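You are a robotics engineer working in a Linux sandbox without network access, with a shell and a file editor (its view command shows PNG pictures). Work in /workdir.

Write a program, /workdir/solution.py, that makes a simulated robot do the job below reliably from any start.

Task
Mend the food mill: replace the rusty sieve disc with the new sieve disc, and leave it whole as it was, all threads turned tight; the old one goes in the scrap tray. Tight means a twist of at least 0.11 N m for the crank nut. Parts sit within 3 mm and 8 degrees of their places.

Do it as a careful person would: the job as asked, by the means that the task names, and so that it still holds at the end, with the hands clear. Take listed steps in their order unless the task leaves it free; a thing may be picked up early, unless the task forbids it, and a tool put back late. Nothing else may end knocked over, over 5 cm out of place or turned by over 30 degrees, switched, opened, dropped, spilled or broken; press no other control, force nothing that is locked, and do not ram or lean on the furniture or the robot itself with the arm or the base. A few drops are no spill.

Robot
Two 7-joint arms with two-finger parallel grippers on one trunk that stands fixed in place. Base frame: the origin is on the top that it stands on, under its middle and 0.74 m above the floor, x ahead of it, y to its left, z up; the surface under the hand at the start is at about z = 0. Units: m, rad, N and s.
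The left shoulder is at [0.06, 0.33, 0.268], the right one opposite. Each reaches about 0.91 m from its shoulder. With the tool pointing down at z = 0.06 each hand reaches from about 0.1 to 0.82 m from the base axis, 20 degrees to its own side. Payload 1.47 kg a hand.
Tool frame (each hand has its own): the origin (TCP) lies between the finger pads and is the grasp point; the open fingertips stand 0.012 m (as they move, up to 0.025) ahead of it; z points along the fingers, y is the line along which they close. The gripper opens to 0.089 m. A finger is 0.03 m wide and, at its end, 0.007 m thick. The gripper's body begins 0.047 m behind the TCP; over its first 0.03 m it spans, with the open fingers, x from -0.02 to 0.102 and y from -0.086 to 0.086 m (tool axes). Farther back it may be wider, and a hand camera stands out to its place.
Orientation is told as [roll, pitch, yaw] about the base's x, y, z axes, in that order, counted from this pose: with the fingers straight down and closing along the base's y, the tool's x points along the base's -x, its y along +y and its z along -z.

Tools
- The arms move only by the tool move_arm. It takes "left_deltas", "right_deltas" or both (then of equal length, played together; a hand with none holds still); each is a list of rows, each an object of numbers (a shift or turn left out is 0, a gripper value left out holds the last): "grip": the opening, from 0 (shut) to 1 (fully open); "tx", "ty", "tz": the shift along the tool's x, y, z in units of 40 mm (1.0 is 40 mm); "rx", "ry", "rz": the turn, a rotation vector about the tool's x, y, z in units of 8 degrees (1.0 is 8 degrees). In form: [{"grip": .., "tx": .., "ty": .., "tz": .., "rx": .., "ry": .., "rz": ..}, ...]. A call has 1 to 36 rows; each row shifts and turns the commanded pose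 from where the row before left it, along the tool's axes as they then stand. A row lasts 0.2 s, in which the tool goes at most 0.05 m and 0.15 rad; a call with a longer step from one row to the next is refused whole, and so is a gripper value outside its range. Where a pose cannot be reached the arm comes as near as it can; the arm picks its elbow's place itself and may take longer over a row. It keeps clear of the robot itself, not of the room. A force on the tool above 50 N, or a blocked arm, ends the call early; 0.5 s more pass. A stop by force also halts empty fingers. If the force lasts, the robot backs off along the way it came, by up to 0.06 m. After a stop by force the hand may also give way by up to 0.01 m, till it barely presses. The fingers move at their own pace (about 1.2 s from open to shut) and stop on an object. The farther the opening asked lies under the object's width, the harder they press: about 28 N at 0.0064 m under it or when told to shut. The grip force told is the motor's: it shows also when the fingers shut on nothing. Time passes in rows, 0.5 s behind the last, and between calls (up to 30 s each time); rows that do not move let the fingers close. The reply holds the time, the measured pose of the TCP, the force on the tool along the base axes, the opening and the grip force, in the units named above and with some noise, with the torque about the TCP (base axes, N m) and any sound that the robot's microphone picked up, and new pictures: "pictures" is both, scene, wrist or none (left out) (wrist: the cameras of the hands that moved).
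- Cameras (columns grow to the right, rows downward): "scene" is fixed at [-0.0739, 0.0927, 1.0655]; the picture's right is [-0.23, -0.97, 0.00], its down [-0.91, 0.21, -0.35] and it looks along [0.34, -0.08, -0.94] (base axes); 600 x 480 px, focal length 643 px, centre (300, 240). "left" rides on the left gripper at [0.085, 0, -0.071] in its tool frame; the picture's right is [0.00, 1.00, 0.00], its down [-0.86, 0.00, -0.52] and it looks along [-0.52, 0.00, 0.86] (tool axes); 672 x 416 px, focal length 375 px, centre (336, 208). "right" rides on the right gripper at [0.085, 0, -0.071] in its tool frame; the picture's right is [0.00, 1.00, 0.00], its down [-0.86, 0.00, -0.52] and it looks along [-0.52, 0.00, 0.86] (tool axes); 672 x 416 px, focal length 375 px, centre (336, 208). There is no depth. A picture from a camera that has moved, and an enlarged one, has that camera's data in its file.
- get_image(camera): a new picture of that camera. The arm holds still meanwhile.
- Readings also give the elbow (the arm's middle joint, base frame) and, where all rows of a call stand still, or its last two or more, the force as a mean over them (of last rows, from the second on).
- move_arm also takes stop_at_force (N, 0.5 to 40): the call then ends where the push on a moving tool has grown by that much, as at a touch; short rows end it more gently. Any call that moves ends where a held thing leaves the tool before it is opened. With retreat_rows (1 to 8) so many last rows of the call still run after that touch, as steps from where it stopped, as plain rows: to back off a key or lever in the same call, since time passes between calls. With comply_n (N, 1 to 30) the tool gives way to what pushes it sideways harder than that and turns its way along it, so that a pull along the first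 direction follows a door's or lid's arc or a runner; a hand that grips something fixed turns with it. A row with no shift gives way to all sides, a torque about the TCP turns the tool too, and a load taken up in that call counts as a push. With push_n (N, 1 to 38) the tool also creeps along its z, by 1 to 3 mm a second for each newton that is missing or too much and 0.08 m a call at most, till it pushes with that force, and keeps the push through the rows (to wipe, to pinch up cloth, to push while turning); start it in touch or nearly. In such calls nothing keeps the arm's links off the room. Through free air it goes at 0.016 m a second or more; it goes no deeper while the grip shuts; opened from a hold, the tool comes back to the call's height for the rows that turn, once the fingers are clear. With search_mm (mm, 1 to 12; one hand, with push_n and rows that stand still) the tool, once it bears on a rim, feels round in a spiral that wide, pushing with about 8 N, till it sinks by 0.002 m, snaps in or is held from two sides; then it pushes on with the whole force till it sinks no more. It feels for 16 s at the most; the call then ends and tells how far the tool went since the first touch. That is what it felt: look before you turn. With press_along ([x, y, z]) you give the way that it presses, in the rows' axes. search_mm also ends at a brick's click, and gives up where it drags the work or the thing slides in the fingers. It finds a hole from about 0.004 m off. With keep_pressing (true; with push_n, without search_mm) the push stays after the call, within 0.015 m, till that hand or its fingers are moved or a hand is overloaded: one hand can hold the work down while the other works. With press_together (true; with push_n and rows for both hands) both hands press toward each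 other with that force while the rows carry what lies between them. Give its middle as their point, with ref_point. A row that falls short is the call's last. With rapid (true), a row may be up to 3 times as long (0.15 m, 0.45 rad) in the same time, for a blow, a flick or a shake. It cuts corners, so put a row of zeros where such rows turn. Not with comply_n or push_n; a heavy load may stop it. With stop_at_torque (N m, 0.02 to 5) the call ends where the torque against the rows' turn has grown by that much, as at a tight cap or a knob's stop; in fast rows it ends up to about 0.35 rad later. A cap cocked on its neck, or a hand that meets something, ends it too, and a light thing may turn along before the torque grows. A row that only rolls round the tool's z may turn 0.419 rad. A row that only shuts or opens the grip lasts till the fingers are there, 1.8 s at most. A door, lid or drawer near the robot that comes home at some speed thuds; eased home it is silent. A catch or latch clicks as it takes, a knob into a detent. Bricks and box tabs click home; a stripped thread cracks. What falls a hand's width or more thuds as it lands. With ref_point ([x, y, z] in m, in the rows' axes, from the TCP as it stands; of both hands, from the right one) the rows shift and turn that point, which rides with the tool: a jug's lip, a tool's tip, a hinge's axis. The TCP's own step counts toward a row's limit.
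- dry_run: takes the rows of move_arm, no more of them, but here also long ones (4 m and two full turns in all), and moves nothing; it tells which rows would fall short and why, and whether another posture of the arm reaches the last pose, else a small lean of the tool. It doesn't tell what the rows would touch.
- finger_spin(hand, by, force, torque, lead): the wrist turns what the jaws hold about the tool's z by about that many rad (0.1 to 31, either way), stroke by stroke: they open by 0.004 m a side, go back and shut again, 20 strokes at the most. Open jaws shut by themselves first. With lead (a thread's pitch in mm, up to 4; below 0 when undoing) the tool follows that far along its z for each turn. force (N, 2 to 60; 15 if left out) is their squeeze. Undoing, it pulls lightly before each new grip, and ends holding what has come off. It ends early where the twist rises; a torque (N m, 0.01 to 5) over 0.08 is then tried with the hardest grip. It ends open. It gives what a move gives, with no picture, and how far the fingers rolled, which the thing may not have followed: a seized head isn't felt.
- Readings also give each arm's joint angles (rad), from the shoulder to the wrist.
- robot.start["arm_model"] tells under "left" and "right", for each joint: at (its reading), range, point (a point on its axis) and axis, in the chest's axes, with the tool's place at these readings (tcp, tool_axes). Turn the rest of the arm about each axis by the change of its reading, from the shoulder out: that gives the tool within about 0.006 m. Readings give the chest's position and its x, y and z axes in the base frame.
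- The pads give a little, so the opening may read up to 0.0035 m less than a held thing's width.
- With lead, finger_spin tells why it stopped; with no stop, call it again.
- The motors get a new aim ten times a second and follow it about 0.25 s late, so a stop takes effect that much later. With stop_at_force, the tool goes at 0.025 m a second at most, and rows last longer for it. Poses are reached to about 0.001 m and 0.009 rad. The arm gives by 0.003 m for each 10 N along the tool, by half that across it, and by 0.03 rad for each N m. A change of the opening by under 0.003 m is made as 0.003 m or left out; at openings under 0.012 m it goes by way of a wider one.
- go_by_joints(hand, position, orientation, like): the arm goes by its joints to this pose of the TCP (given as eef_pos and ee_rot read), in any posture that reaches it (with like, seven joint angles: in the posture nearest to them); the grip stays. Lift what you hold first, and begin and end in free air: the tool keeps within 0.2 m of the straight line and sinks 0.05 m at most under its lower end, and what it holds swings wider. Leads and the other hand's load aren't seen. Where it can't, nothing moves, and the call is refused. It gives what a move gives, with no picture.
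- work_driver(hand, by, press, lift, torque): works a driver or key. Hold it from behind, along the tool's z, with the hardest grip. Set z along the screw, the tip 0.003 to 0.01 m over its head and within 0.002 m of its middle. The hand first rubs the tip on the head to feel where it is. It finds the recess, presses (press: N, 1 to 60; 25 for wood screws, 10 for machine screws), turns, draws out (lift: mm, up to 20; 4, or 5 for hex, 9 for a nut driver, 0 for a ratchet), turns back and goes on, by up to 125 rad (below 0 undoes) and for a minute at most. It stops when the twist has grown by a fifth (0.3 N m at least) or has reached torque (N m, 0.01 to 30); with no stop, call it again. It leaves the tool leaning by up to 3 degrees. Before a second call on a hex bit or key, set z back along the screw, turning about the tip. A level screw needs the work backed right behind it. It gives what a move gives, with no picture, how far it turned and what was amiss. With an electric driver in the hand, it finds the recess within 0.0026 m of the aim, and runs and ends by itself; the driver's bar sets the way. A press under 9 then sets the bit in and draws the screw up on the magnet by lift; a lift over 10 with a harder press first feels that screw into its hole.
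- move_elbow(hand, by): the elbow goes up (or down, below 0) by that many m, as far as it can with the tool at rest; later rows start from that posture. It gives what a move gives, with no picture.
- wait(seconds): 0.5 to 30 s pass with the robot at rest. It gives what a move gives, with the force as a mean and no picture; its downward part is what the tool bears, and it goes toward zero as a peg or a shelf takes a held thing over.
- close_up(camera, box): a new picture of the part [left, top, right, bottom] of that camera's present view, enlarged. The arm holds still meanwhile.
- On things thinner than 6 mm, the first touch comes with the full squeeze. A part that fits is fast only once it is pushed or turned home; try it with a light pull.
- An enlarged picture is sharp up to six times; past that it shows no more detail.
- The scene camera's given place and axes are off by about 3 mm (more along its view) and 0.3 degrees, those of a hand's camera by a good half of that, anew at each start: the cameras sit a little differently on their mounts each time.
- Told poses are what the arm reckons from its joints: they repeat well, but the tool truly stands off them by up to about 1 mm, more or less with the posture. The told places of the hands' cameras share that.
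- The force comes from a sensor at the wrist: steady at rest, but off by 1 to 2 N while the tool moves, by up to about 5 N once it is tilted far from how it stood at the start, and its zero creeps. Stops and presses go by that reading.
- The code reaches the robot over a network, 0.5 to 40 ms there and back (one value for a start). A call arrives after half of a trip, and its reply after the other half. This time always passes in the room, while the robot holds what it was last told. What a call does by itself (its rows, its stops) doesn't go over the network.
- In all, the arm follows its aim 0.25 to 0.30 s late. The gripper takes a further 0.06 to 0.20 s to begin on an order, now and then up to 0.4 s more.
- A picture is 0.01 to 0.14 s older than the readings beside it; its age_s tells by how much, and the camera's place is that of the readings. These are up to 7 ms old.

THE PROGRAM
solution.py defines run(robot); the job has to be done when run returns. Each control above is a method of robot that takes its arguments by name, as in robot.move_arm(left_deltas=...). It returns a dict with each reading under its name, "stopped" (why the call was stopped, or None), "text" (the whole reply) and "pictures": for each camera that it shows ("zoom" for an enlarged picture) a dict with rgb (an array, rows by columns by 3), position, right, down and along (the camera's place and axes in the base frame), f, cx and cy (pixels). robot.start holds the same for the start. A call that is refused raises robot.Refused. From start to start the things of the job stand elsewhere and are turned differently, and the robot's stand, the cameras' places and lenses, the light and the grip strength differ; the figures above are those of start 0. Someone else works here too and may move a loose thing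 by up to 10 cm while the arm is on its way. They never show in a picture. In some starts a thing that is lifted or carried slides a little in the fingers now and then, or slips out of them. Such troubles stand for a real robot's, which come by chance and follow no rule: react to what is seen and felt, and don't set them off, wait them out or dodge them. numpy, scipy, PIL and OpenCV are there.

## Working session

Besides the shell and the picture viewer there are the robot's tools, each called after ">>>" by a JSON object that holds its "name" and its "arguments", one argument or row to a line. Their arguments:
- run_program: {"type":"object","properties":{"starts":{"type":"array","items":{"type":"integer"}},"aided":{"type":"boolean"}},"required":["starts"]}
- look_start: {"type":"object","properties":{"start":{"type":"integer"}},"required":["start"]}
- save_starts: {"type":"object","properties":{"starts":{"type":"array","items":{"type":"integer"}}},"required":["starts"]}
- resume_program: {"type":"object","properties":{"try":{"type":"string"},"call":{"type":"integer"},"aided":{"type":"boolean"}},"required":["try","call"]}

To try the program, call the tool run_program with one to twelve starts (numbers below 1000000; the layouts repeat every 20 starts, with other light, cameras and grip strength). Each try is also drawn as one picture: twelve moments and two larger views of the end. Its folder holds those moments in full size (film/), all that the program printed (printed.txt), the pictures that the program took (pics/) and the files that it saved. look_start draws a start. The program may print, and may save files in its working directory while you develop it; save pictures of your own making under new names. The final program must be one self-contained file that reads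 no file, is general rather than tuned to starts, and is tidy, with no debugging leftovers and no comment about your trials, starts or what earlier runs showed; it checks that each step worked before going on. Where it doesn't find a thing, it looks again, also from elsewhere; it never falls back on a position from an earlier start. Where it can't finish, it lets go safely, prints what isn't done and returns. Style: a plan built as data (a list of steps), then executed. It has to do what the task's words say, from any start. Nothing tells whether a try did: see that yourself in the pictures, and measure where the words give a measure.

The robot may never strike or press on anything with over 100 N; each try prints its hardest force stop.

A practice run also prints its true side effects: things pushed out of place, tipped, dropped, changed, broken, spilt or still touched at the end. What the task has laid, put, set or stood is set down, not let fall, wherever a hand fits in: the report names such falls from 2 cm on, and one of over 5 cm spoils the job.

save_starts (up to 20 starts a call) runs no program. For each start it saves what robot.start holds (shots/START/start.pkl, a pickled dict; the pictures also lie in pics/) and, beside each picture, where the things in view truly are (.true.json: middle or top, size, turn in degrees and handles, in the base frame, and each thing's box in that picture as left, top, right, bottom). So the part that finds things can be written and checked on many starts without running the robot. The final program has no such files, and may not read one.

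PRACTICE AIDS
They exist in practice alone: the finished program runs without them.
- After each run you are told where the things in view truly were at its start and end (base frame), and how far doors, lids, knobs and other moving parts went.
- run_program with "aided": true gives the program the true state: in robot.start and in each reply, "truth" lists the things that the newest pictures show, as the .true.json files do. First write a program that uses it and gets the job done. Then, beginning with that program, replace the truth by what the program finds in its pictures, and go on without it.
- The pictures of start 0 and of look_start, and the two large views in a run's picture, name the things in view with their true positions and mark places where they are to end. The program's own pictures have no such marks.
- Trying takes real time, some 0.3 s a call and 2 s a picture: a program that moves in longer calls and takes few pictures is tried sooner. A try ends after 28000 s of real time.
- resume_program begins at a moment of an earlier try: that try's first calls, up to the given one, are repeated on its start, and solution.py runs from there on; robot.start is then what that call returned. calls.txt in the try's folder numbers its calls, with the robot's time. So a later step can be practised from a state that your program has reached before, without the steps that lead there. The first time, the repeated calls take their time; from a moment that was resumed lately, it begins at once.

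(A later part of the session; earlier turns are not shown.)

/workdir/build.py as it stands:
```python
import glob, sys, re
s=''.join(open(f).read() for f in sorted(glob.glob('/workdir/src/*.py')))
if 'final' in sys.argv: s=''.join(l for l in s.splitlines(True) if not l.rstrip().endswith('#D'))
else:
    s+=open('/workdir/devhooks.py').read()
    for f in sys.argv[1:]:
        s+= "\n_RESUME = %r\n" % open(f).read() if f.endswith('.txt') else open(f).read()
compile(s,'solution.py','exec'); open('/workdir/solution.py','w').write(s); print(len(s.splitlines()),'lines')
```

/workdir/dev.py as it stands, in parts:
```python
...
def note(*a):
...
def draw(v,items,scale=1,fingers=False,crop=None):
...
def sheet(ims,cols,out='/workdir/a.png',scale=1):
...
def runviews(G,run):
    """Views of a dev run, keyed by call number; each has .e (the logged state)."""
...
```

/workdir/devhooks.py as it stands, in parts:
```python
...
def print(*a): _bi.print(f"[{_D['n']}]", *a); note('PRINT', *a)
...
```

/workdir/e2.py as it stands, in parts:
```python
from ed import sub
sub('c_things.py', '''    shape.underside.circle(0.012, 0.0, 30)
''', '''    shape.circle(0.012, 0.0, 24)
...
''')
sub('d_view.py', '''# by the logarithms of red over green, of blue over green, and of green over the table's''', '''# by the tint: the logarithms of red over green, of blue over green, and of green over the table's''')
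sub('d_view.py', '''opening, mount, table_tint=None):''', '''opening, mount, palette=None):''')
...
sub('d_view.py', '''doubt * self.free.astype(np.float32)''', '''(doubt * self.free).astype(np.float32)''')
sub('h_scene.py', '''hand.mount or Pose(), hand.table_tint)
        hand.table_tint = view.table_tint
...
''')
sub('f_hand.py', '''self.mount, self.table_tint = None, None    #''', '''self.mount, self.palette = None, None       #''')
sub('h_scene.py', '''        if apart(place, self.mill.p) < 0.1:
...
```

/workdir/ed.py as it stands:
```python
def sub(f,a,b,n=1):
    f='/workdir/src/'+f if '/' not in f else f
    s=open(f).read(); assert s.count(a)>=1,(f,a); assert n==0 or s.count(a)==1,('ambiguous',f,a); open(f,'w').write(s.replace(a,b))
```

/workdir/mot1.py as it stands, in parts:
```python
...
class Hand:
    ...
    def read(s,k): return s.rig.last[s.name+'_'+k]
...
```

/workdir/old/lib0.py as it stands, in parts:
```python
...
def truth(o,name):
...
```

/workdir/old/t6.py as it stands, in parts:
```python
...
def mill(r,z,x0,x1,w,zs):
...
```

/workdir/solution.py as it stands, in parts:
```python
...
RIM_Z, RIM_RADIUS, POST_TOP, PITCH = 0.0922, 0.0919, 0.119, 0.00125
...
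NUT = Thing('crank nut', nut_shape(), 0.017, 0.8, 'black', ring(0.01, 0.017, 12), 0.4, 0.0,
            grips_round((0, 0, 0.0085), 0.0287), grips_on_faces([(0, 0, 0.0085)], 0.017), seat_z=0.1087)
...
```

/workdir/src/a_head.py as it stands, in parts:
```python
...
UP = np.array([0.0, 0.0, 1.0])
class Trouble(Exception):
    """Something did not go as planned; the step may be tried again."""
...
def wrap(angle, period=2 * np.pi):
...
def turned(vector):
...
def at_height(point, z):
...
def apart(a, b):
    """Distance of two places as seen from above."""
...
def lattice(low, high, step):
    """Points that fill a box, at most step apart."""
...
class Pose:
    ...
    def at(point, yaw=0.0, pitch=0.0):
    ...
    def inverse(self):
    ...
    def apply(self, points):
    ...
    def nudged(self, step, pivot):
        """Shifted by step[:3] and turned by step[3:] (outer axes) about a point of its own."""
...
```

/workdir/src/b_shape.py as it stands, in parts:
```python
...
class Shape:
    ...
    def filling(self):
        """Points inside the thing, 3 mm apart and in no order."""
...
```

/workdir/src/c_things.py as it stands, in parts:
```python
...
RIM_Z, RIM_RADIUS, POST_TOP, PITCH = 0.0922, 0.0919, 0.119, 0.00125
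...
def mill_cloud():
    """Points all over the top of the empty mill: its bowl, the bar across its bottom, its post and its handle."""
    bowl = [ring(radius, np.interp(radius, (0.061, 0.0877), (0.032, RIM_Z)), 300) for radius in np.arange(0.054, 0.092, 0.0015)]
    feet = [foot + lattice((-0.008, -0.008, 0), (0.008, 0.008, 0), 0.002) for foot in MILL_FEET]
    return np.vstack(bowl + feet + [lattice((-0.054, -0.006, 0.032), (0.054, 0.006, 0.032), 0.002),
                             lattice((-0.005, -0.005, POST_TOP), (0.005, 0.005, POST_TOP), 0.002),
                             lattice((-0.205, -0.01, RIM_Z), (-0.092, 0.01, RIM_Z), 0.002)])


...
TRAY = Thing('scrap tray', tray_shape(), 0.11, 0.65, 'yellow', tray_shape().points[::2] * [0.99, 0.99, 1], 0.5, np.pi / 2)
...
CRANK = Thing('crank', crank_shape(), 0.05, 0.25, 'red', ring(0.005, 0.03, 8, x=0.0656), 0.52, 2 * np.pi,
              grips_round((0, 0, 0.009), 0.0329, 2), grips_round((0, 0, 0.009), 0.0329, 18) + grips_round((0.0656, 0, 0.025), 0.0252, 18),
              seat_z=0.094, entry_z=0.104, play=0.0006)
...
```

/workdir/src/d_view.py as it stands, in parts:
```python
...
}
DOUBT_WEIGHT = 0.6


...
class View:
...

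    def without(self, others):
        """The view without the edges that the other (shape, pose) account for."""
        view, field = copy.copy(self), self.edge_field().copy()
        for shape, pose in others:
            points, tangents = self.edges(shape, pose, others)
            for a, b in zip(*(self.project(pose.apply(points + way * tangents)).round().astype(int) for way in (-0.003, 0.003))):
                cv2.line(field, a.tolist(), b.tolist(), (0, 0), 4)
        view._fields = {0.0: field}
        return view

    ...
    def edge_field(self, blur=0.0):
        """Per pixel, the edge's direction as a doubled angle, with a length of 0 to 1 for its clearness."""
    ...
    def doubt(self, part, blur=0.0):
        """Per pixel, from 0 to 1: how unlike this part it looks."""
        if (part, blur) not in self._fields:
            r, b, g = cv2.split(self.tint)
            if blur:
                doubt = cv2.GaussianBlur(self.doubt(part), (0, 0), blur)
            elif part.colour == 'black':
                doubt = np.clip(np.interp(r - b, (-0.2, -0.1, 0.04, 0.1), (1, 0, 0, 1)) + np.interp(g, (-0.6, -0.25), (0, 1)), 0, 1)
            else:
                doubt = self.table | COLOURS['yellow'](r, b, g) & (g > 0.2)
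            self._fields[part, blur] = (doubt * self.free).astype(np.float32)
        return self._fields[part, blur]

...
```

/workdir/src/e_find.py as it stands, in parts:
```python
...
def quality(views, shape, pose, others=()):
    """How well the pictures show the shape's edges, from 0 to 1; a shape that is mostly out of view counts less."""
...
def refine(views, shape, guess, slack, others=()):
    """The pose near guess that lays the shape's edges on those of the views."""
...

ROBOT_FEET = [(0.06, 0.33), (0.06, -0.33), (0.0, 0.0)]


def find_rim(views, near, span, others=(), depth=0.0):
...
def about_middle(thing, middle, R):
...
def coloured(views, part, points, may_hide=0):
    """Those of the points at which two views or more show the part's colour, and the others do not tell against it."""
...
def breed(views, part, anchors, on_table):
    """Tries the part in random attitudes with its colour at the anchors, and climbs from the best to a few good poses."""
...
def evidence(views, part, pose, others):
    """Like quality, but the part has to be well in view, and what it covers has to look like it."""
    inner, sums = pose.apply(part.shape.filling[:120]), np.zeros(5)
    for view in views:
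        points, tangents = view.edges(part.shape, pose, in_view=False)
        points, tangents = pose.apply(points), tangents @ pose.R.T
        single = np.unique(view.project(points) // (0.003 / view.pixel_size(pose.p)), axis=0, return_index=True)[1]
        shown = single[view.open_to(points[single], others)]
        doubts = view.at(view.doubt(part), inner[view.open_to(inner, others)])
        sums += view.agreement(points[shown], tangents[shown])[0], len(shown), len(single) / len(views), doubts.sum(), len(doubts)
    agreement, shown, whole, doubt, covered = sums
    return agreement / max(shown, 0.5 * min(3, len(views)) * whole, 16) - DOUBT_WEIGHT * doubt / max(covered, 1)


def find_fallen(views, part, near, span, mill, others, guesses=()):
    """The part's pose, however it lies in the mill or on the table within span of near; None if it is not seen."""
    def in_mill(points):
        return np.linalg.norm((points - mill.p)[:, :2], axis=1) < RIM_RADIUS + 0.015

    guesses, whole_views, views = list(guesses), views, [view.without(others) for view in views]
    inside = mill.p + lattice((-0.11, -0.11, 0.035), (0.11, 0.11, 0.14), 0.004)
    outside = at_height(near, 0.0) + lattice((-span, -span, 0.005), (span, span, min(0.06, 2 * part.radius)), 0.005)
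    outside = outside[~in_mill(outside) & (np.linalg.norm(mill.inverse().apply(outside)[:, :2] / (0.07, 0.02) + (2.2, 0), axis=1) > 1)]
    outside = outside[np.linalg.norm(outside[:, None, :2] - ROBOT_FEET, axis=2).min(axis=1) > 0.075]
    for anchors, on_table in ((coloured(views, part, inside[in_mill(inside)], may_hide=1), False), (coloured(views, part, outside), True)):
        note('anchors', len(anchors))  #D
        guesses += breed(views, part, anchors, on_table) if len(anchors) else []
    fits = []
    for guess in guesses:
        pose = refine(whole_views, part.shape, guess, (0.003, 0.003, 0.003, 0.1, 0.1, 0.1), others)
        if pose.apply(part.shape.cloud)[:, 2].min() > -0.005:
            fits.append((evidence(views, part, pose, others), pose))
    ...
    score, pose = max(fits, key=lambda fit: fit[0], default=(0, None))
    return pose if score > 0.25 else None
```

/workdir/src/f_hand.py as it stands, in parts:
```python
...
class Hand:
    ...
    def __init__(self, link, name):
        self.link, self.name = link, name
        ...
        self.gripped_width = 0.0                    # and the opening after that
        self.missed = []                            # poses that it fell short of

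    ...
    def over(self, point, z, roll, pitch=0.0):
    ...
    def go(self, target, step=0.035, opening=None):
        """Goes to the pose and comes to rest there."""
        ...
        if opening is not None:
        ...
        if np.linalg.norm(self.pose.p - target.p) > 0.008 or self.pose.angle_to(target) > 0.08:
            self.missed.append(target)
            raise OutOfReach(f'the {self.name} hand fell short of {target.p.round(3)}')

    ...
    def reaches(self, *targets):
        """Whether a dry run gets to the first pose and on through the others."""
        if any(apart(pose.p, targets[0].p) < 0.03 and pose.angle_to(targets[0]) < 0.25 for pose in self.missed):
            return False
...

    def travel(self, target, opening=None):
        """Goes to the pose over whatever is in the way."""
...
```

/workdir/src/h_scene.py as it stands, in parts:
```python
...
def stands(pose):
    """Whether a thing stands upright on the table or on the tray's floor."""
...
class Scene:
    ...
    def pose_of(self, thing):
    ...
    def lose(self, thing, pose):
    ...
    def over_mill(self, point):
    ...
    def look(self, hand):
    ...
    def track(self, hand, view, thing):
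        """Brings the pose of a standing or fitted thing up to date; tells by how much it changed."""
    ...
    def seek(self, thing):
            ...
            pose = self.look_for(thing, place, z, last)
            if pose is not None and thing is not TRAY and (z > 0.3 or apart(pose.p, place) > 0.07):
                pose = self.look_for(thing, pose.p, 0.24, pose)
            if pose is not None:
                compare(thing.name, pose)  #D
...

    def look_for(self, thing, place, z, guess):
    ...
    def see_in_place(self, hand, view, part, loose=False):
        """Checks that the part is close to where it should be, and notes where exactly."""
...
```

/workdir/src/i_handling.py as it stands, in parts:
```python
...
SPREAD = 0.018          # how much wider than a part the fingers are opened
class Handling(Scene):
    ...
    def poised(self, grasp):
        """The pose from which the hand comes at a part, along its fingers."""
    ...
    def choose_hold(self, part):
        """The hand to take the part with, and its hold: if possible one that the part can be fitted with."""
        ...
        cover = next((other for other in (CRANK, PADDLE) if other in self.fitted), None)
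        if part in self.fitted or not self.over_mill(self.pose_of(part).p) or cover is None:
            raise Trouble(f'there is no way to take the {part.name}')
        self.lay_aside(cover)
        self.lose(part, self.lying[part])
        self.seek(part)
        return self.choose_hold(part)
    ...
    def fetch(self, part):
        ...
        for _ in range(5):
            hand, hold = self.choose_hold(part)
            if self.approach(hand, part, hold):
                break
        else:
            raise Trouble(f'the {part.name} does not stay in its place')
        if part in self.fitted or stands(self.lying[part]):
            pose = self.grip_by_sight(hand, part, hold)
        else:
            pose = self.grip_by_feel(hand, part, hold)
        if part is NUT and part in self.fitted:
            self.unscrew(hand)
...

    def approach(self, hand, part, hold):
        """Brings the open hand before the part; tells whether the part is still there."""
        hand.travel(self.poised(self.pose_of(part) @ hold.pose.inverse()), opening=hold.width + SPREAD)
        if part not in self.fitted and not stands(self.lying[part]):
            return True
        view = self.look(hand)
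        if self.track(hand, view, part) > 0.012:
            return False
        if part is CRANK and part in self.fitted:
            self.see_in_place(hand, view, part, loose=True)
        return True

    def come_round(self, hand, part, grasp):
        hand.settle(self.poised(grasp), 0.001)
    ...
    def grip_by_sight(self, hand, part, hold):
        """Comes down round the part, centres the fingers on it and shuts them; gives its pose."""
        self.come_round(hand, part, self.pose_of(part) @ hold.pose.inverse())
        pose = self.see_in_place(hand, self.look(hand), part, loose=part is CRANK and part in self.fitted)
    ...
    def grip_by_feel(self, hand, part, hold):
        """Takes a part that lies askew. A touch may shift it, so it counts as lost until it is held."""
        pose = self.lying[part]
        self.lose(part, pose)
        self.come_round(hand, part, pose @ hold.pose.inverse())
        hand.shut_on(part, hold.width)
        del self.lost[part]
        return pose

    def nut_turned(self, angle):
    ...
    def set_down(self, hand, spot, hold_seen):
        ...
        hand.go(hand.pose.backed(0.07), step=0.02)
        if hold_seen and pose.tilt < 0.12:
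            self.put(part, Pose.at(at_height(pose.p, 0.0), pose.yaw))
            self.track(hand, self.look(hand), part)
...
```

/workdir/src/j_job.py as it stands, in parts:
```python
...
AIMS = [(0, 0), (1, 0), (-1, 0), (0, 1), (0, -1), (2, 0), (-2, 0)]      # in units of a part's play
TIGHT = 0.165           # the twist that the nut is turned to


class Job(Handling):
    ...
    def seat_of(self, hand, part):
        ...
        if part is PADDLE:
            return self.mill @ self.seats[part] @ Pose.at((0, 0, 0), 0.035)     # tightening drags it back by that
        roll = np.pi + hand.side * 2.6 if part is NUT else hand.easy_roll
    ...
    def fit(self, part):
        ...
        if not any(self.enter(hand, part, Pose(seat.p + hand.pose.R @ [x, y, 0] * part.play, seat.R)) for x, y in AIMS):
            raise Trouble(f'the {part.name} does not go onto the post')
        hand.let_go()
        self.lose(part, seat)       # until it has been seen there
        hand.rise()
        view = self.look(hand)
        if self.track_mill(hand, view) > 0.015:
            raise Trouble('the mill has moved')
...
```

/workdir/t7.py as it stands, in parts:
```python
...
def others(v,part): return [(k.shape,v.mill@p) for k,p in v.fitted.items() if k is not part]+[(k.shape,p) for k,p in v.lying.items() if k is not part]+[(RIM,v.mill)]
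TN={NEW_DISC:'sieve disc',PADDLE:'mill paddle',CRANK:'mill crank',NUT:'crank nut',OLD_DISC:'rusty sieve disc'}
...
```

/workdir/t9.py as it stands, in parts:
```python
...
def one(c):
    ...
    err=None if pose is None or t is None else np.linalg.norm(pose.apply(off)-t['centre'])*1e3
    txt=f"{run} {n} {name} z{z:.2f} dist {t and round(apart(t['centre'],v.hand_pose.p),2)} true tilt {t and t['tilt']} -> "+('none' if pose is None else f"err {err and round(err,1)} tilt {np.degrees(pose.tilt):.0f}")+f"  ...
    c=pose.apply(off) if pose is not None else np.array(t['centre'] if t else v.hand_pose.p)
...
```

View /workdir/a.png

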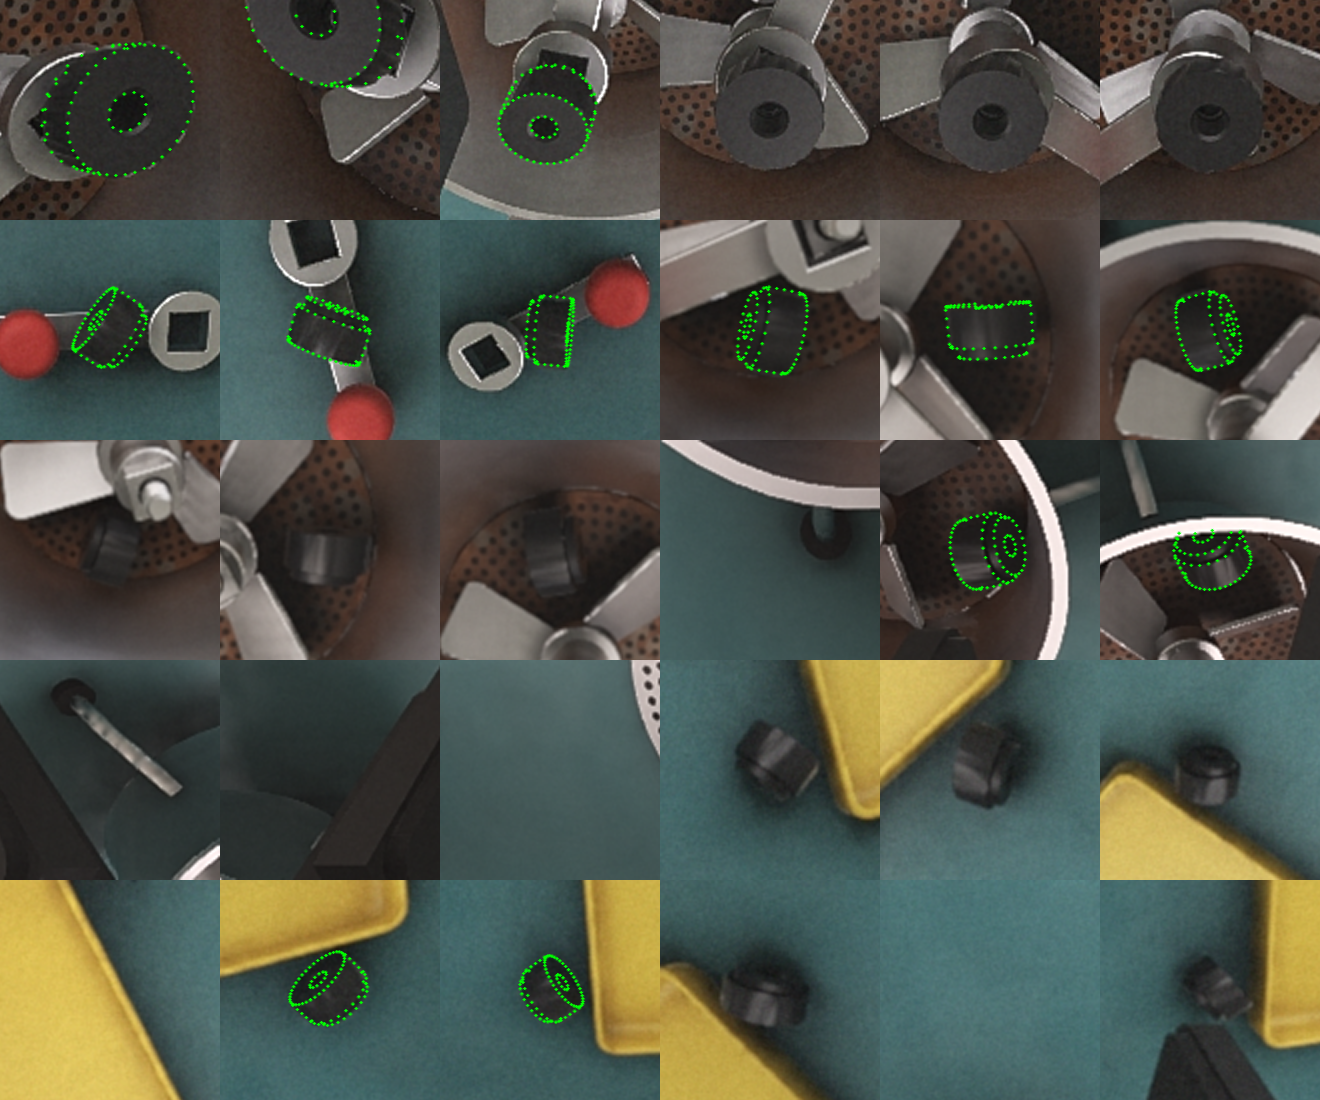

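```bash
cd /workdir; cat > t8.py <<'E'
from t7 import *
import sys
def test(run,n,part=NUT):
    V=runviews(G,run); ns=[k for k in V.ns if k<=n][-3:]; vs=[V(k) for k in ns]; v=vs[-1]
    t=next(u.truth[TN[part]] for u in vs if TN[part] in u.truth); print(run,n,t)
    oth=others(v,part); ws=[u.without(oth) for u in vs]; res=[]
    for yaw in np.arange(0,2*np.pi,0.15):
        R=turned(yaw*UP)@turned([0,np.radians(t['tilt']),0])
        g=about_middle(part,np.array(t['centre']),R)
        p=refine(vs,part.shape,g,(0.001,0.001,0.001,0.1,0.1,0.1),oth)
        inner=p.apply(part.shape.filling[:120])
        res.append((evidence(ws,part,p,oth),quality(ws,part.shape,p,oth),np.mean([u.at(u.doubt(part),inner).mean() for u in vs]),yaw,p))
    res.sort(key=lambda r:-r[0])
    for r in res[:3]: print('  ',np.round(r[:4],2),r[4].apply(part.shape.middle),np.degrees(r[4].tilt))
    p=res[0][4]; c=p.apply(part.shape.middle); ims=[]
    for u in vs:
        ims.append(draw(u,[(part.shape,p,oth)],3,crop=(c,(220,220))))
    for u,w in zip(vs,ws):
        rgb=u.rgb; e=np.linalg.norm(w.edge_field(),axis=2); u.rgb=np.dstack([u.doubt(part)*255,e*255,e*255]).astype(np.uint8); ims.append(draw(u,[],3,crop=(c,(220,220)))); u.rgb=rgb
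    return np.hstack(ims)
sheet([test(*a) for a in [('034_start12',87),('034_start18',120),('034_start21',87),('034_start21',121),('034_start18',83)]],1)
E
python3 t8.py
```

```text
034_start12 87 {'name': 'crank nut', 'centre': [0.4, -0.045, 0.125], 'size': [0.03, 0.03, 0.017], 'yaw': 91.0, 'tilt': 0, 'foot_top_z': [0.116, 0.133]}
   [0.14 0.26 0.29 1.2 ] [ 0.4001 -0.0453  0.1253] 1.2096625714382283
   [0.14 0.26 0.3  4.35] [ 0.4001 -0.0453  0.1253] 1.2049708213205073
   [0.14 0.26 0.29 2.7 ] [ 0.4    -0.0453  0.1254] 1.5320149977755162
034_start18 120 {'name': 'crank nut', 'centre': [0.407, 0.001, 0.049], 'size': [0.03, 0.03, 0.017], 'yaw': -45.0, 'tilt': 90, 'foot_top_z': [0.029, 0.068]}
   [0.18 0.26 0.17 0.75] [0.4058 0.0015 0.0489] 84.48012110995711
   [0.04 0.16 0.19 0.9 ] [0.4059 0.0011 0.0488] 88.28107180179651
   [0.04 0.15 0.2  1.05] [0.4065 0.0013 0.0488] 88.50734662464863
034_start21 87 {'name': 'crank nut', 'centre': [0.347, 0.17, 0.014], 'size': [0.03, 0.03, 0.017], 'yaw': -147.0, 'tilt': 90, 'foot_top_z': [-0.006, 0.033]}
   [0.22 0.36 0.27 2.1 ] [0.3471 0.1713 0.0142] 90.15789143561118
   [0.2  0.34 0.27 2.25] [0.347  0.1711 0.0141] 90.48286035450032
   [0.08 0.21 0.26 2.4 ] [0.3474 0.1707 0.0144] 91.08479101435547
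034_start21 121 {'name': 'crank nut', 'centre': [0.347, 0.17, 0.014], 'size': [0.03, 0.03, 0.017], 'yaw': -147.0, 'tilt': 90, 'foot_top_z': [-0.006, 0.033]}
   [0.3  0.36 0.12 2.1 ] [0.347  0.1714 0.0148] 89.90207360121322
   [0.23 0.31 0.12 2.25] [0.3468 0.1715 0.0147] 89.48456083459837
   [0.22 0.3  0.12 1.95] [0.3475 0.1706 0.0147] 89.20959296382078
034_start18 83 {'name': 'crank nut', 'centre': [0.407, 0.001, 0.049], 'size': [0.03, 0.03, 0.017], 'yaw': -45.0, 'tilt': 90, 'foot_top_z': [0.029, 0.068]}
   [0.14 0.17 0.13 0.75] [0.4061 0.0011 0.0488] 85.29108794097588
   [0.06 0.12 0.13 1.05] [0.406  0.0012 0.049 ] 90.52545897773753
   [0.05 0.1  0.14 3.75] [0.4067 0.0019 0.0492] 87.69840289215689
```

View /workdir/a.png

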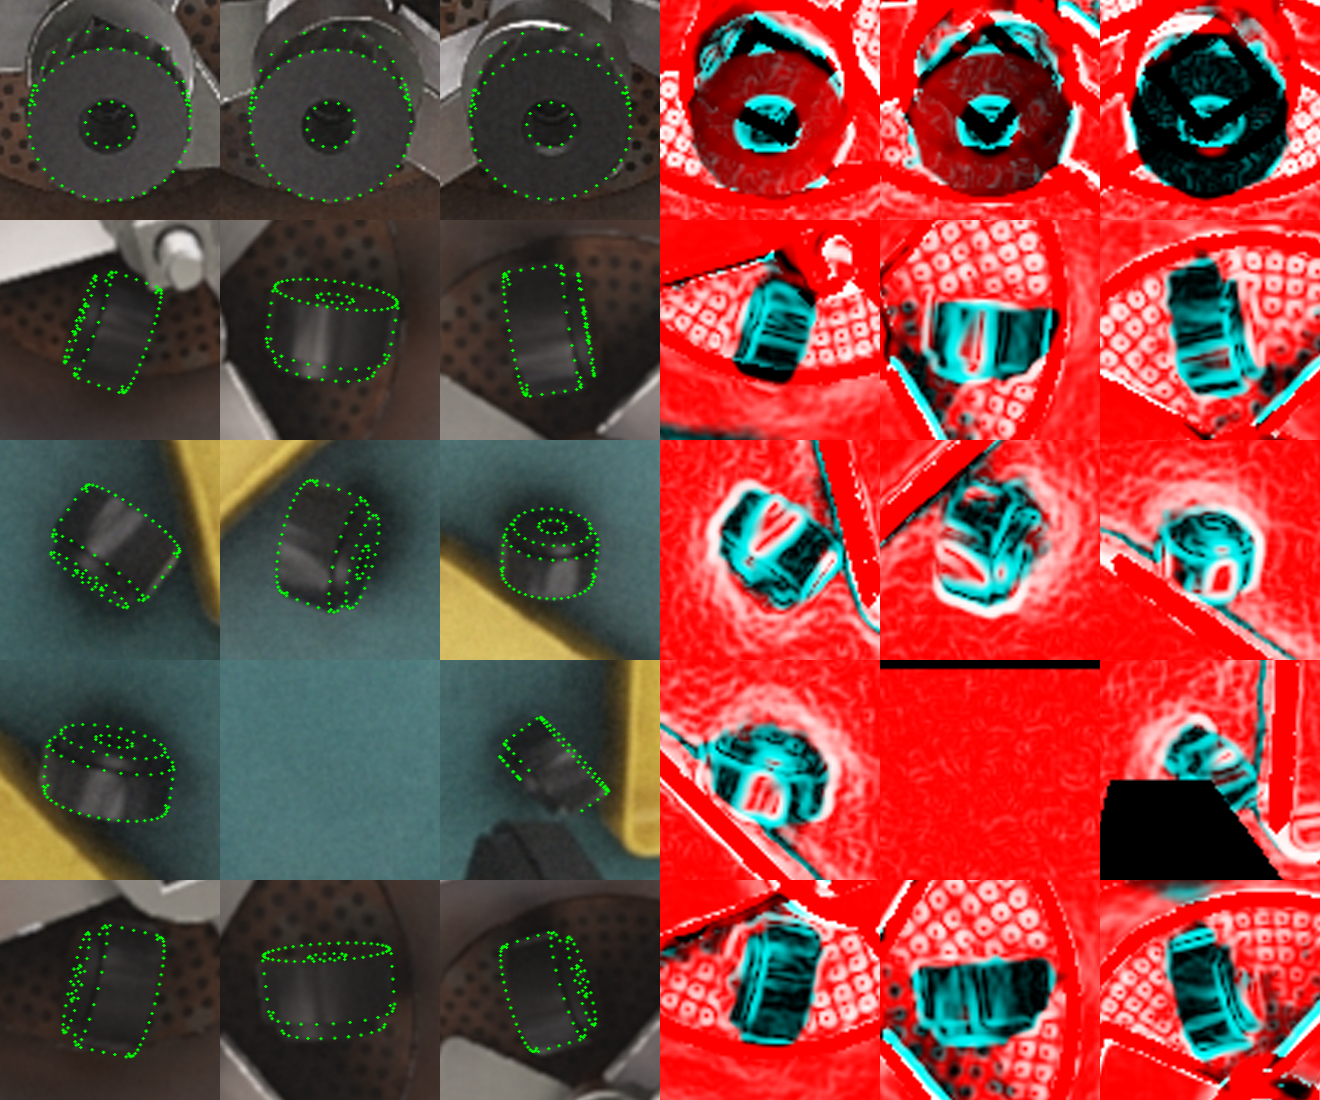

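```bash
cd /workdir; cat > yaws.py <<'E'
import sys,glob,pickle,numpy as np,re
for r in sys.argv[1:]:
  for d in sorted(glob.glob(f'/workdir/runs/{r}*')):
    try: L=pickle.load(open(d+'/views.pkl','rb'))
    except Exception: continue
    log=open(d+'/log.txt').read(); marks=[(int(m[1]),m[2]) for m in re.finditer(r'\[(\d+) \d+s\] ===== (.*)',log)]
    rel=lambda e,k:(e['truth'][k]['yaw']-e['truth']['food mill bowl']['yaw']) if k in e['truth'] and 'food mill bowl' in e['truth'] else None
    out=[]
    for k in ('mill paddle','mill crank'):
        y0=next((rel(e,k) for e in L if rel(e,k) is not None),None); s=k[5:]+':'
        for aim in ('put the crank back','start the crank nut','check that'):
            n=[n for n,a in marks if a.startswith(aim)]
            if not n or y0 is None: continue
            es=[e for e in L if rel(e,k) is not None and (e['n']>n[-1] if aim!='put the crank back' else False)] if aim=='check that' else [e for e in L if rel(e,k) is not None and e['n']<=n[-1]][::-1]
            if es and not (k=='mill crank' and aim=='put the crank back'): s+=f" {(rel(es[0],k)-y0+180)%360-180:+.0f}"
        out.append(s)
    b=[e['truth']['food mill bowl'] for e in L if 'food mill bowl' in e['truth']]
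    print(d[-11:],*out,'| bowl', b and (round(b[-1]['yaw']-b[0]['yaw']), np.round((np.array(b[-1]['centre'])-b[0]['centre'])*1e3)))
E
python3 yaws.py 031 033 035; grep -n "snug\| do " runs/035_start12/log.txt | cut -c1-150
```

```text
031_start13 paddle: +2 +2 -2 crank: +1 -3 | bowl (-7, array([ 8., -2.,  0.]))
031_start14 paddle: +1 +1 +0 crank: +1 -2 | bowl (-7, array([ 8., -2.,  0.]))
031_start15 paddle: +0 +0 -3 crank: +0 -4 | bowl (-3, array([-2., -4.,  0.]))
031_start16 paddle: +2 +2 +1 crank: +2 -1 | bowl (0, array([-3.,  0.,  0.]))
031_start19 paddle: +16 +17 +11 crank: +16 +10 | bowl (-15, array([11., -7.,  0.]))
/031_start2 paddle: +3 +4 -1 crank: +4 -2 | bowl (-1, array([ 0., -3.,  0.]))
033_start10 paddle: +3 +4 +3 crank: +4 +1 | bowl (0, array([ 0., -1.,  0.]))
035_start11 paddle: +2 +3 +1 crank: +3 +0 | bowl (0, array([ 1., -1.,  0.]))
035_start12 paddle: -8 -8 -12 crank: -8 -13 | bowl (-1, array([ 7., -1.,  0.]))
035_start18 paddle: -11 -11 -14 crank: -11 -16 | bowl (-1, array([-2., -2.,  0.]))
035_start20 paddle: +2 +2 -2 crank: +2 -3 | bowl (-3, array([-2., -5.,  0.]))
035_start21 paddle: +2 +1 -1 crank: +1 -2 | bowl (-1, array([-2.,  3.,  0.]))
035_start22 paddle: +1 +1 -3 crank: +1 -5 | bowl (-1, array([-2., -2.,  0.]))
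035_start23 paddle: +2 +1 -2 crank: +2 -3 | bowl (-2, array([-3., -1.,  0.]))
/035_start7 paddle: +3 +3 +0 crank: +3 -1 | bowl (-6, array([ 0., -1.,  0.]))
214:  [261 491s] do 5.485 0.0 False [ 0.403  -0.0446  0.1407] 0.01 0.03 2.752
215:  [263 500s] do 5.497 0.0 False [ 0.4039 -0.0446  0.1392] 0.02 0.03 2.747
216:  [265 510s] do 5.497 0.0 False [ 0.4033 -0.0451  0.1392] -0.01 0.03 2.747
217:  [267 519s] do 5.485 0.0 False [ 0.4036 -0.0454  0.137 ] -0.02 0.03 2.74
218:  [269 532s] do 4.243 1.152 False [ 0.4034 -0.0451  0.1365] 0.01 0.03 2.644
219:  [272 552s] do 0.0 5.39 True [ 0.405  -0.0448  0.1355] -0.08 0.0295 2.018
220:  [274 558s] snug 0.09 0.03 [-0.4, -1.8, 2.3] [ 0.404  -0.0453  0.1367] 15.8136
221:  [275 559s] snug 0.13 0.03 [-0.3, -1.8, 2.3] [ 0.4039 -0.0452  0.1367] 13.1208
222:  [276 560s] snug 0.14 0.03 [0.2, -1.9, 2.5] [ 0.4039 -0.0452  0.1367] 10.7145
223:  [277 562s] snug 0.16 0.03 [0.0, -1.8, 2.5] [ 0.4039 -0.0451  0.1367] 8.1936
224:  [278 563s] snug 0.18 0.03 [-0.2, -1.8, 2.4] [ 0.4039 -0.0451  0.1366] 5.6152
```

```bash
cd /workdir; cat > e1.py <<'E'
from ed import sub
sub('c_things.py','''    return np.vstack(bowl + feet + [lattice((-0.054, -0.006, 0.032), (0.054, 0.006, 0.032), 0.002),
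                             lattice((-0.005, -0.005, POST_TOP), (0.005, 0.005, POST_TOP), 0.002),
                             lattice((-0.205, -0.01, RIM_Z), (-0.092, 0.01, RIM_Z), 0.002)])''',
'''    bar = lattice((-0.054, -0.006, 0.032), (0.054, 0.006, 0.032), 0.002)
    post = lattice((-0.005, -0.005, POST_TOP), (0.005, 0.005, POST_TOP), 0.002)
    handle = lattice((-0.205, -0.01, RIM_Z), (-0.092, 0.01, RIM_Z), 0.002)
    return np.vstack([*bowl, *feet, bar, post, handle])''')
sub('c_things.py','''"""Points all over the top of the empty mill: its bowl, the bar across its bottom, its post and its handle."""''','''"""Points all over the top of the empty mill."""''')
sub('j_job.py','''            return self.mill @ self.seats[part] @ Pose.at((0, 0, 0), 0.035)     # tightening drags it back by that''','''            return self.mill @ self.seats[part]''')
sub('j_job.py','''            raise Trouble(f'the {part.name} does not go onto the post')
''','''            raise Trouble(f'the {part.name} does not go onto the post')
        if part is CRANK:       # turned to where it stood, with the paddle
            seat = Pose.at(seat.p, (self.mill @ self.seats[part]).yaw + DRAG)
            held = hand.pose @ hand.hold
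            hand.go(held.nudged(np.r_[np.zeros(5), wrap(seat.yaw - held.yaw)], np.zeros(3)) @ hand.hold.inverse())
''')
sub('j_job.py','''TIGHT = 0.165           # the twist that the nut is turned to
''','''TIGHT = 0.165           # the twist that the nut is turned to
DRAG = 0.06             # how far the crank turns along with it at the last
''')
sub('h_scene.py','''            if pose is not None and thing is not TRAY and (z > 0.3 or apart(pose.p, place) > 0.07):
                pose = self.look_for(thing, pose.p, 0.24, pose)
''','''            for _ in range(3):
                if pose is not None and thing is not TRAY and (z > 0.3 or apart(pose.p, place) > 0.05):
                    place, z = pose.p, 0.24
                    pose = self.look_for(thing, place, z, pose)
''')
sub('i_handling.py','''            hand, hold = self.choose_hold(part)
            if self.approach(hand, part, hold):
                break
        else:
            raise Trouble(f'the {part.name} does not stay in its place')
        if part in self.fitted or stands(self.lying[part]):
            pose = self.grip_by_sight(hand, part, hold)
        else:
            pose = self.grip_by_feel(hand, part, hold)
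''','''            hand, hold = self.choose_hold(part)
            grip = self.grip_by_sight if part in self.fitted or stands(self.lying[part]) else self.grip_by_feel
            pose = grip(hand, part, hold)
            if pose is not None:
                break
        else:
            raise Trouble(f'the {part.name} does not stay in its place')
''')
sub('i_handling.py','''    def approach(self, hand, part, hold):
        """Brings the open hand before the part; tells whether the part is still there."""
        hand.travel(self.poised(self.pose_of(part) @ hold.pose.inverse()), opening=hold.width + SPREAD)
        if part not in self.fitted and not stands(self.lying[part]):
            return True
        view = self.look(hand)
        if self.track(hand, view, part) > 0.012:
            return False
        if part is CRANK and part in self.fitted:
            self.see_in_place(hand, view, part, loose=True)
        return True

''','')
sub('i_handling.py','''        """Comes down round the part, centres the fingers on it and shuts them; gives its pose."""
''','''        """Comes down round the part, centres the fingers on it and shuts them; gives its pose, or None if it has moved."""
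        hand.travel(self.poised(self.pose_of(part) @ hold.pose.inverse()), opening=hold.width + SPREAD)
        view = self.look(hand)
        if self.track(hand, view, part) > 0.012:
            return None
        if part is CRANK and part in self.fitted:
            self.see_in_place(hand, view, part, loose=True)
''')
sub('i_handling.py','''        pose = self.lying[part]
        self.lose(part, pose)
        self.come_round(hand, part, pose @ hold.pose.inverse())
''','''        pose = self.lying[part]
        grasp = pose @ hold.pose.inverse()
        self.lose(part, pose)
        hand.tried.append(self.poised(grasp))
        hand.travel(self.poised(grasp), opening=hold.width + SPREAD)
        self.come_round(hand, part, grasp)
''')
sub('i_handling.py','''        if part in self.fitted or not self.over_mill(self.pose_of(part).p) or cover is None:
''','''        if part in self.fitted or not self.over_mill(self.pose_of(part).p) or cover is None:
            self.left.tried, self.right.tried = [], []
            if part in self.lying:
                self.lose(part, self.lying[part])
''')
sub('f_hand.py','''self.missed = []                            # poses that it fell short of''','''self.tried = []                             # poses that are not worth a second try''')
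sub('f_hand.py','self.missed.append','self.tried.append')
sub('f_hand.py','in self.missed','in self.tried')
sub('i_handling.py','''        if hold_seen and pose.tilt < 0.12:
''','''        if hold_seen and pose.tilt < 0.12 and target.tilt < 0.35:
''')
sub('d_view.py','''    def without(self, others):
        """The view without the edges that the other (shape, pose) account for."""
        view, field = copy.copy(self), self.edge_field().copy()
''','''    def silhouetting(self, part):
        """The view with all that is unlike the part painted over."""
        view = copy.copy(self)
        view.tone = self.tone + self.doubt(part)[..., None] * (PAINT - self.tone)
        view._fields = {(part, 0.0): self.doubt(part)}
        return view

    def without(self, others):
        """The view without the edges that the other (shape, pose) account for."""
        view, field = copy.copy(self), self.edge_field().copy()
''')
sub('d_view.py','DOUBT_WEIGHT = 0.6\n','DOUBT_WEIGHT, PAINT = 0.6, 4.7\n')
sub('e_find.py','''    guesses, whole_views, views = list(guesses), views, [view.without(others) for view in views]
''','''    whole_views = [view.silhouetting(part) if part is NUT else view for view in views]
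    guesses, views = list(guesses), [view.without(others) for view in whole_views]
''')
sub('e_find.py','return pose if score > 0.25 else None','return pose if score > (0.12 if part is NUT else 0.3) else None')
sub('d_view.py','np.interp(g, (-0.6, -0.25), (0, 1))','np.interp(g, (-0.3, 0.0), (0, 1))')
E
python3 e1.py; OMP_NUM_THREADS=1 OPENBLAS_NUM_THREADS=1 python3 t9.py 034 max=5 cols=2 | cut -c1-190
```

```text
0 034_start12 81 crank nut z0.24 dist 0.13 true tilt 0 -> err 0.5 tilt 0 | [1376, 156] 11s 0.46@(0.4, -0.045, 0.117)/0 0.41@(0.401, -0.045, 0.116)/7 0.08@(0.4, -0.045, 0.109)/3
1 034_start12 87 crank nut z0.24 dist 0.0 true tilt 0 -> err 0.6 tilt 6 | [3062, 244] 11s 0.3@(0.399, -0.045, 0.116)/6 0.3@(0.4, -0.045, 0.116)/1 0.3@(0.401, -0.045, 0.116)/2
2 034_start12 121 crank nut z0.24 dist 0.05 true tilt 90 -> err 1.7 tilt 92 | [74, 233] 12s 0.34@(0.459, -0.322, 0.017)/92 0.32@(0.458, -0.321, 0.017)/85 0.31@(0.443, -0.315, 0.017)/89
3 034_start12 127 crank nut z0.24 dist 0.19 true tilt 90 -> err 2.8 tilt 93 | [4491, 899] 13s 0.44@(0.46, -0.323, 0.017)/93 0.41@(0.46, -0.323, 0.015)/91 0.37@(0.453, -0.331, 0.004)/42
4 034_start12 147 crank nut z0.24 dist 0.27 true tilt 90 -> none | [1691, 138] 11s -0.25@(0.479, -0.311, 0.013)/92 -0.27@(0.474, -0.304, 0.014)/93 -0.31@(0.476, -0.305, 0.02)/93
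5 034_start18 83 crank nut z0.24 dist 0.06 true tilt 90 -> err 2.6 tilt 78 | [2336, 32] 5s 0.34@(0.4, -0.003, 0.046)/78 0.3@(0.397, -0.005, 0.049)/93 0.3@(0.397, -0.005, 0.05)/93
6 034_start18 120 crank nut z0.24 dist 0.04 true tilt 90 -> err 1.9 tilt 83 | [2781, 17] 4s 0.3@(0.401, -0.005, 0.05)/83 0.29@(0.399, -0.003, 0.047)/81 0.21@(0.398, -0.006, 0.048)/98
7 034_start20 83 crank nut z0.24 dist 0.14 true tilt 90 -> err 3.1 tilt 86 | [3008, 171] 6s 0.49@(0.222, -0.082, 0.048)/86 0.49@(0.221, -0.081, 0.047)/88 0.47@(0.222, -0.082, 0.05)/89
8 034_start20 89 crank nut z0.24 dist 0.39 true tilt 90 -> none | [0, 29] 2s 0.0@(0.219, -0.04, 0.109)/0 0.0@(0.219, -0.04, 0.109)/0 -0.38@(0.679, -0.339, 0.028)/125
9 034_start21 87 crank nut z0.24 dist 0.1 true tilt 90 -> err 2.5 tilt 90 | [1300, 131] 11s 0.34@(0.353, 0.165, 0.015)/90 0.31@(0.343, 0.181, 0.013)/83 0.22@(0.343, 0.174, 0.004)/23
10 034_start21 93 crank nut z0.24 dist 0.12 true tilt 90 -> err 4.5 tilt 93 | [65, 192] 11s 0.42@(0.355, 0.164, 0.011)/93 0.39@(0.354, 0.166, 0.016)/94 0.01@(0.254, -0.021, 0.109)/139
11 034_start21 121 crank nut z0.24 dist 0.2 true tilt 90 -> err 4.6 tilt 98 | [1794, 298] 7s 0.26@(0.35, 0.182, 0.013)/98 0.25@(0.35, 0.18, 0.016)/98 0.22@(0.345, 0.168, 0.021)/143
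12 034_start21 127 crank nut z0.24 dist 0.3 true tilt 90 -> err 333.2 tilt 133 | [1428, 15] 5s 0.17@(0.08, -0.018, 0.097)/133 0.17@(0.08, -0.023, 0.095)/132 0.15@(0.084, -0.025, 0.104)/130
13 034_start21 140 crank nut z0.24 dist 0.28 true tilt 90 -> err 3.0 tilt 87 | [1478, 187] 6s 0.36@(0.352, 0.164, 0.016)/87 0.35@(0.354, 0.166, 0.015)/89 0.32@(0.342, 0.18, 0.015)/86
```

```bash
cd /workdir; cat > e1.py <<'E'
from ed import sub
s=open('src/e_find.py').read(); i=s.index('def find_fallen')
open('src/e_find.py','w').write(s[:i]+'''def places_to_lie(part, near, span, mill):
    """Points that a fallen part may cover: those in the mill, and those on the table within span of near."""
    inside = lattice((-0.11, -0.11, 0.035), (0.11, 0.11, 0.14), 0.004)
    outside = at_height(near, 0.0) + lattice((-span, -span, 0.005), (span, span, min(0.06, 2 * part.radius)), 0.005)
    x, y, _ = mill.inverse().apply(outside).T
    free = (np.hypot(x, y) > BOWL_REACH) & (np.hypot(x / 0.07 + 2.2, y / 0.02) > 1)
    free &= np.linalg.norm(outside[:, None, :2] - ROBOT_FEET, axis=2).min(axis=1) > 0.075
    return mill.apply(inside[np.hypot(inside[:, 0], inside[:, 1]) < BOWL_REACH]), outside[free]


def find_fallen(views, part, near, span, mill, others, guesses=()):
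    """The part's pose, however it lies in the mill or on the table within span of near; None if it is not seen."""
    guesses, whole_views = list(guesses), views + [view.silhouetting(part) for view in views if part is NUT]
    cleared = [view.without(others) for view in whole_views]
    inside, outside = places_to_lie(part, near, span, mill)
    for anchors, on_table in ((coloured(views, part, inside, may_hide=1), False), (coloured(views, part, outside), True)):
        note('anchors', len(anchors))  #D
        guesses += breed(cleared[-len(views):], part, anchors, on_table) if len(anchors) else []

    def fit(guess):
        pose = refine(views, part.shape, guess, (0.003, 0.003, 0.003, 0.1, 0.1, 0.1), others)
        rests = -0.005 < pose.apply(part.shape.cloud)[:, 2].min() < (0.13 if apart(pose.p, mill.p) < 0.2 else 0.03)
        return evidence(cleared, part, pose, others) if rests else -1.0, pose

    fits = sorted(map(fit, guesses), key=lambda fit: -fit[0])
    if part is NUT:     # its two ends look much alike
        fits += [fit(pose.nudged(np.r_[0, 0, 0, turn], part.shape.middle)) for _, pose in fits[:3] for turn in (np.zeros(3), np.pi * pose.R[:, 0])]
    note('fallen', part.name, [(round(s, 2), p.p.round(3), round(np.degrees(p.tilt))) for s, p in sorted(fits, key=lambda f: -f[0])[:12]])  #D
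    score, pose = max(fits, key=lambda fit: fit[0])
    return pose if score > (0.14 if part is NUT else 0.3) else None
''')
sub('e_find.py','''ROBOT_FEET = [(0.06, 0.33), (0.06, -0.33), (0.0, 0.0)]
''','''ROBOT_FEET = [(0.06, 0.33), (0.06, -0.33), (0.0, 0.0)]
BOWL_REACH = RIM_RADIUS + 0.015
''')
sub('e_find.py','0.5 * min(3, len(views)) * whole','0.5 * len(views) * whole')
E
python3 e1.py; sed -i 's/for s,p,a in fits\[:3\])/for s,p,a in [fits[0]]+[f for f in fits if np.linalg.norm(f[1]-fits[0][1])>0.008][:2])/' t9.py; OMP_NUM_THREADS=1 OPENBLAS_NUM_THREADS=1 python3 t9.py 034 max=5 cols=2 | cut -c1-190
```

```text
0 034_start12 81 crank nut z0.24 dist 0.13 true tilt 0 -> err 0.4 tilt 0 | [1395, 156] 12s 0.46@(0.4, -0.045, 0.117)/0 0.21@(0.399, -0.046, 0.135)/175 0.08@(0.4, -0.046, 0.125)/176
1 034_start12 87 crank nut z0.24 dist 0.0 true tilt 0 -> err 0.5 tilt 2 | [3037, 244] 12s 0.33@(0.4, -0.045, 0.117)/2 0.21@(0.4, -0.045, 0.137)/179 0.2@(0.4, -0.045, 0.137)/179
2 034_start12 121 crank nut z0.24 dist 0.05 true tilt 90 -> err 0.9 tilt 91 | [76, 233] 12s 0.38@(0.459, -0.321, 0.018)/91 0.31@(0.443, -0.315, 0.017)/91 0.28@(0.443, -0.315, 0.018)/91
3 034_start12 127 crank nut z0.24 dist 0.19 true tilt 90 -> err 2.8 tilt 91 | [4460, 899] 13s 0.43@(0.46, -0.322, 0.017)/91 0.32@(0.443, -0.318, 0.014)/89 0.3@(0.455, -0.328, 0.006)/42
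4 034_start12 147 crank nut z0.24 dist 0.27 true tilt 90 -> none | [1692, 138] 10s -0.24@(0.479, -0.311, 0.014)/89 -0.25@(0.493, -0.301, 0.014)/92 -0.25@(0.476, -0.304, 0.021)/93
5 034_start18 83 crank nut z0.24 dist 0.06 true tilt 90 -> err 3.6 tilt 91 | [2358, 32] 6s 0.32@(0.398, -0.004, 0.048)/91 0.16@(0.412, 0.009, 0.049)/101 0.12@(0.411, 0.01, 0.051)/105
6 034_start18 120 crank nut z0.24 dist 0.04 true tilt 90 -> err 1.9 tilt 84 | [2807, 17] 5s 0.27@(0.399, -0.004, 0.049)/84 0.11@(0.411, 0.008, 0.048)/96 0.1@(0.411, 0.008, 0.049)/96
7 034_start20 83 crank nut z0.24 dist 0.14 true tilt 90 -> err 1.6 tilt 91 | [3011, 171] 6s 0.47@(0.237, -0.095, 0.048)/91 0.45@(0.223, -0.082, 0.048)/86 0.45@(0.222, -0.082, 0.047)/84
8 034_start20 89 crank nut z0.24 dist 0.39 true tilt 90 -> none | [0, 29] 2s 0.0@(0.219, -0.04, 0.109)/0 0.0@(0.219, -0.04, 0.126)/180 0.0@(0.219, -0.04, 0.126)/180
9 034_start21 87 crank nut z0.24 dist 0.1 true tilt 90 -> err 1.6 tilt 90 | [1289, 131] 11s 0.31@(0.352, 0.164, 0.014)/90 0.25@(0.341, 0.18, 0.013)/83 0.25@(0.341, 0.18, 0.013)/83
10 034_start21 93 crank nut z0.24 dist 0.12 true tilt 90 -> err 1.8 tilt 92 | [65, 192] 10s 0.46@(0.352, 0.165, 0.014)/92 0.28@(0.343, 0.179, 0.01)/88 0.21@(0.342, 0.179, 0.012)/88
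11 034_start21 121 crank nut z0.24 dist 0.2 true tilt 90 -> err 2.2 tilt 95 | [1810, 298] 7s 0.23@(0.351, 0.18, 0.016)/95 0.2@(0.351, 0.169, 0.006)/40 0.2@(0.345, 0.167, 0.022)/145
12 034_start21 127 crank nut z0.24 dist 0.3 true tilt 90 -> err 330.6 tilt 54 | [1447, 15] 5s 0.18@(0.091, -0.016, 0.083)/54 0.16@(0.079, -0.018, 0.093)/128 0.16@(0.077, -0.023, 0.09)/119
13 034_start21 140 crank nut z0.24 dist 0.28 true tilt 90 -> err 1.8 tilt 90 | [1459, 187] 6s 0.4@(0.352, 0.164, 0.015)/90 0.33@(0.341, 0.18, 0.012)/82 0.31@(0.341, 0.18, 0.014)/83
```

```bash
cd /workdir; python3 - <<'E'
from ed import sub
sub('e_find.py','(0.13 if apart(pose.p, mill.p) < 0.2 else 0.03)','(0.13 if apart(pose.apply(part.shape.middle), mill.p) < BOWL_REACH else 0.03)')
E
sed -i 's/^_DROP_P, _DROP_ONLY, _DROP_SEED, _DROP_SHARE = .*/_DROP_P, _DROP_ONLY, _DROP_SEED, _DROP_SHARE = 0.35, None, 0, None/' xdrop.py; python3 build.py xdrop.py
```

```text
2130 lines
```

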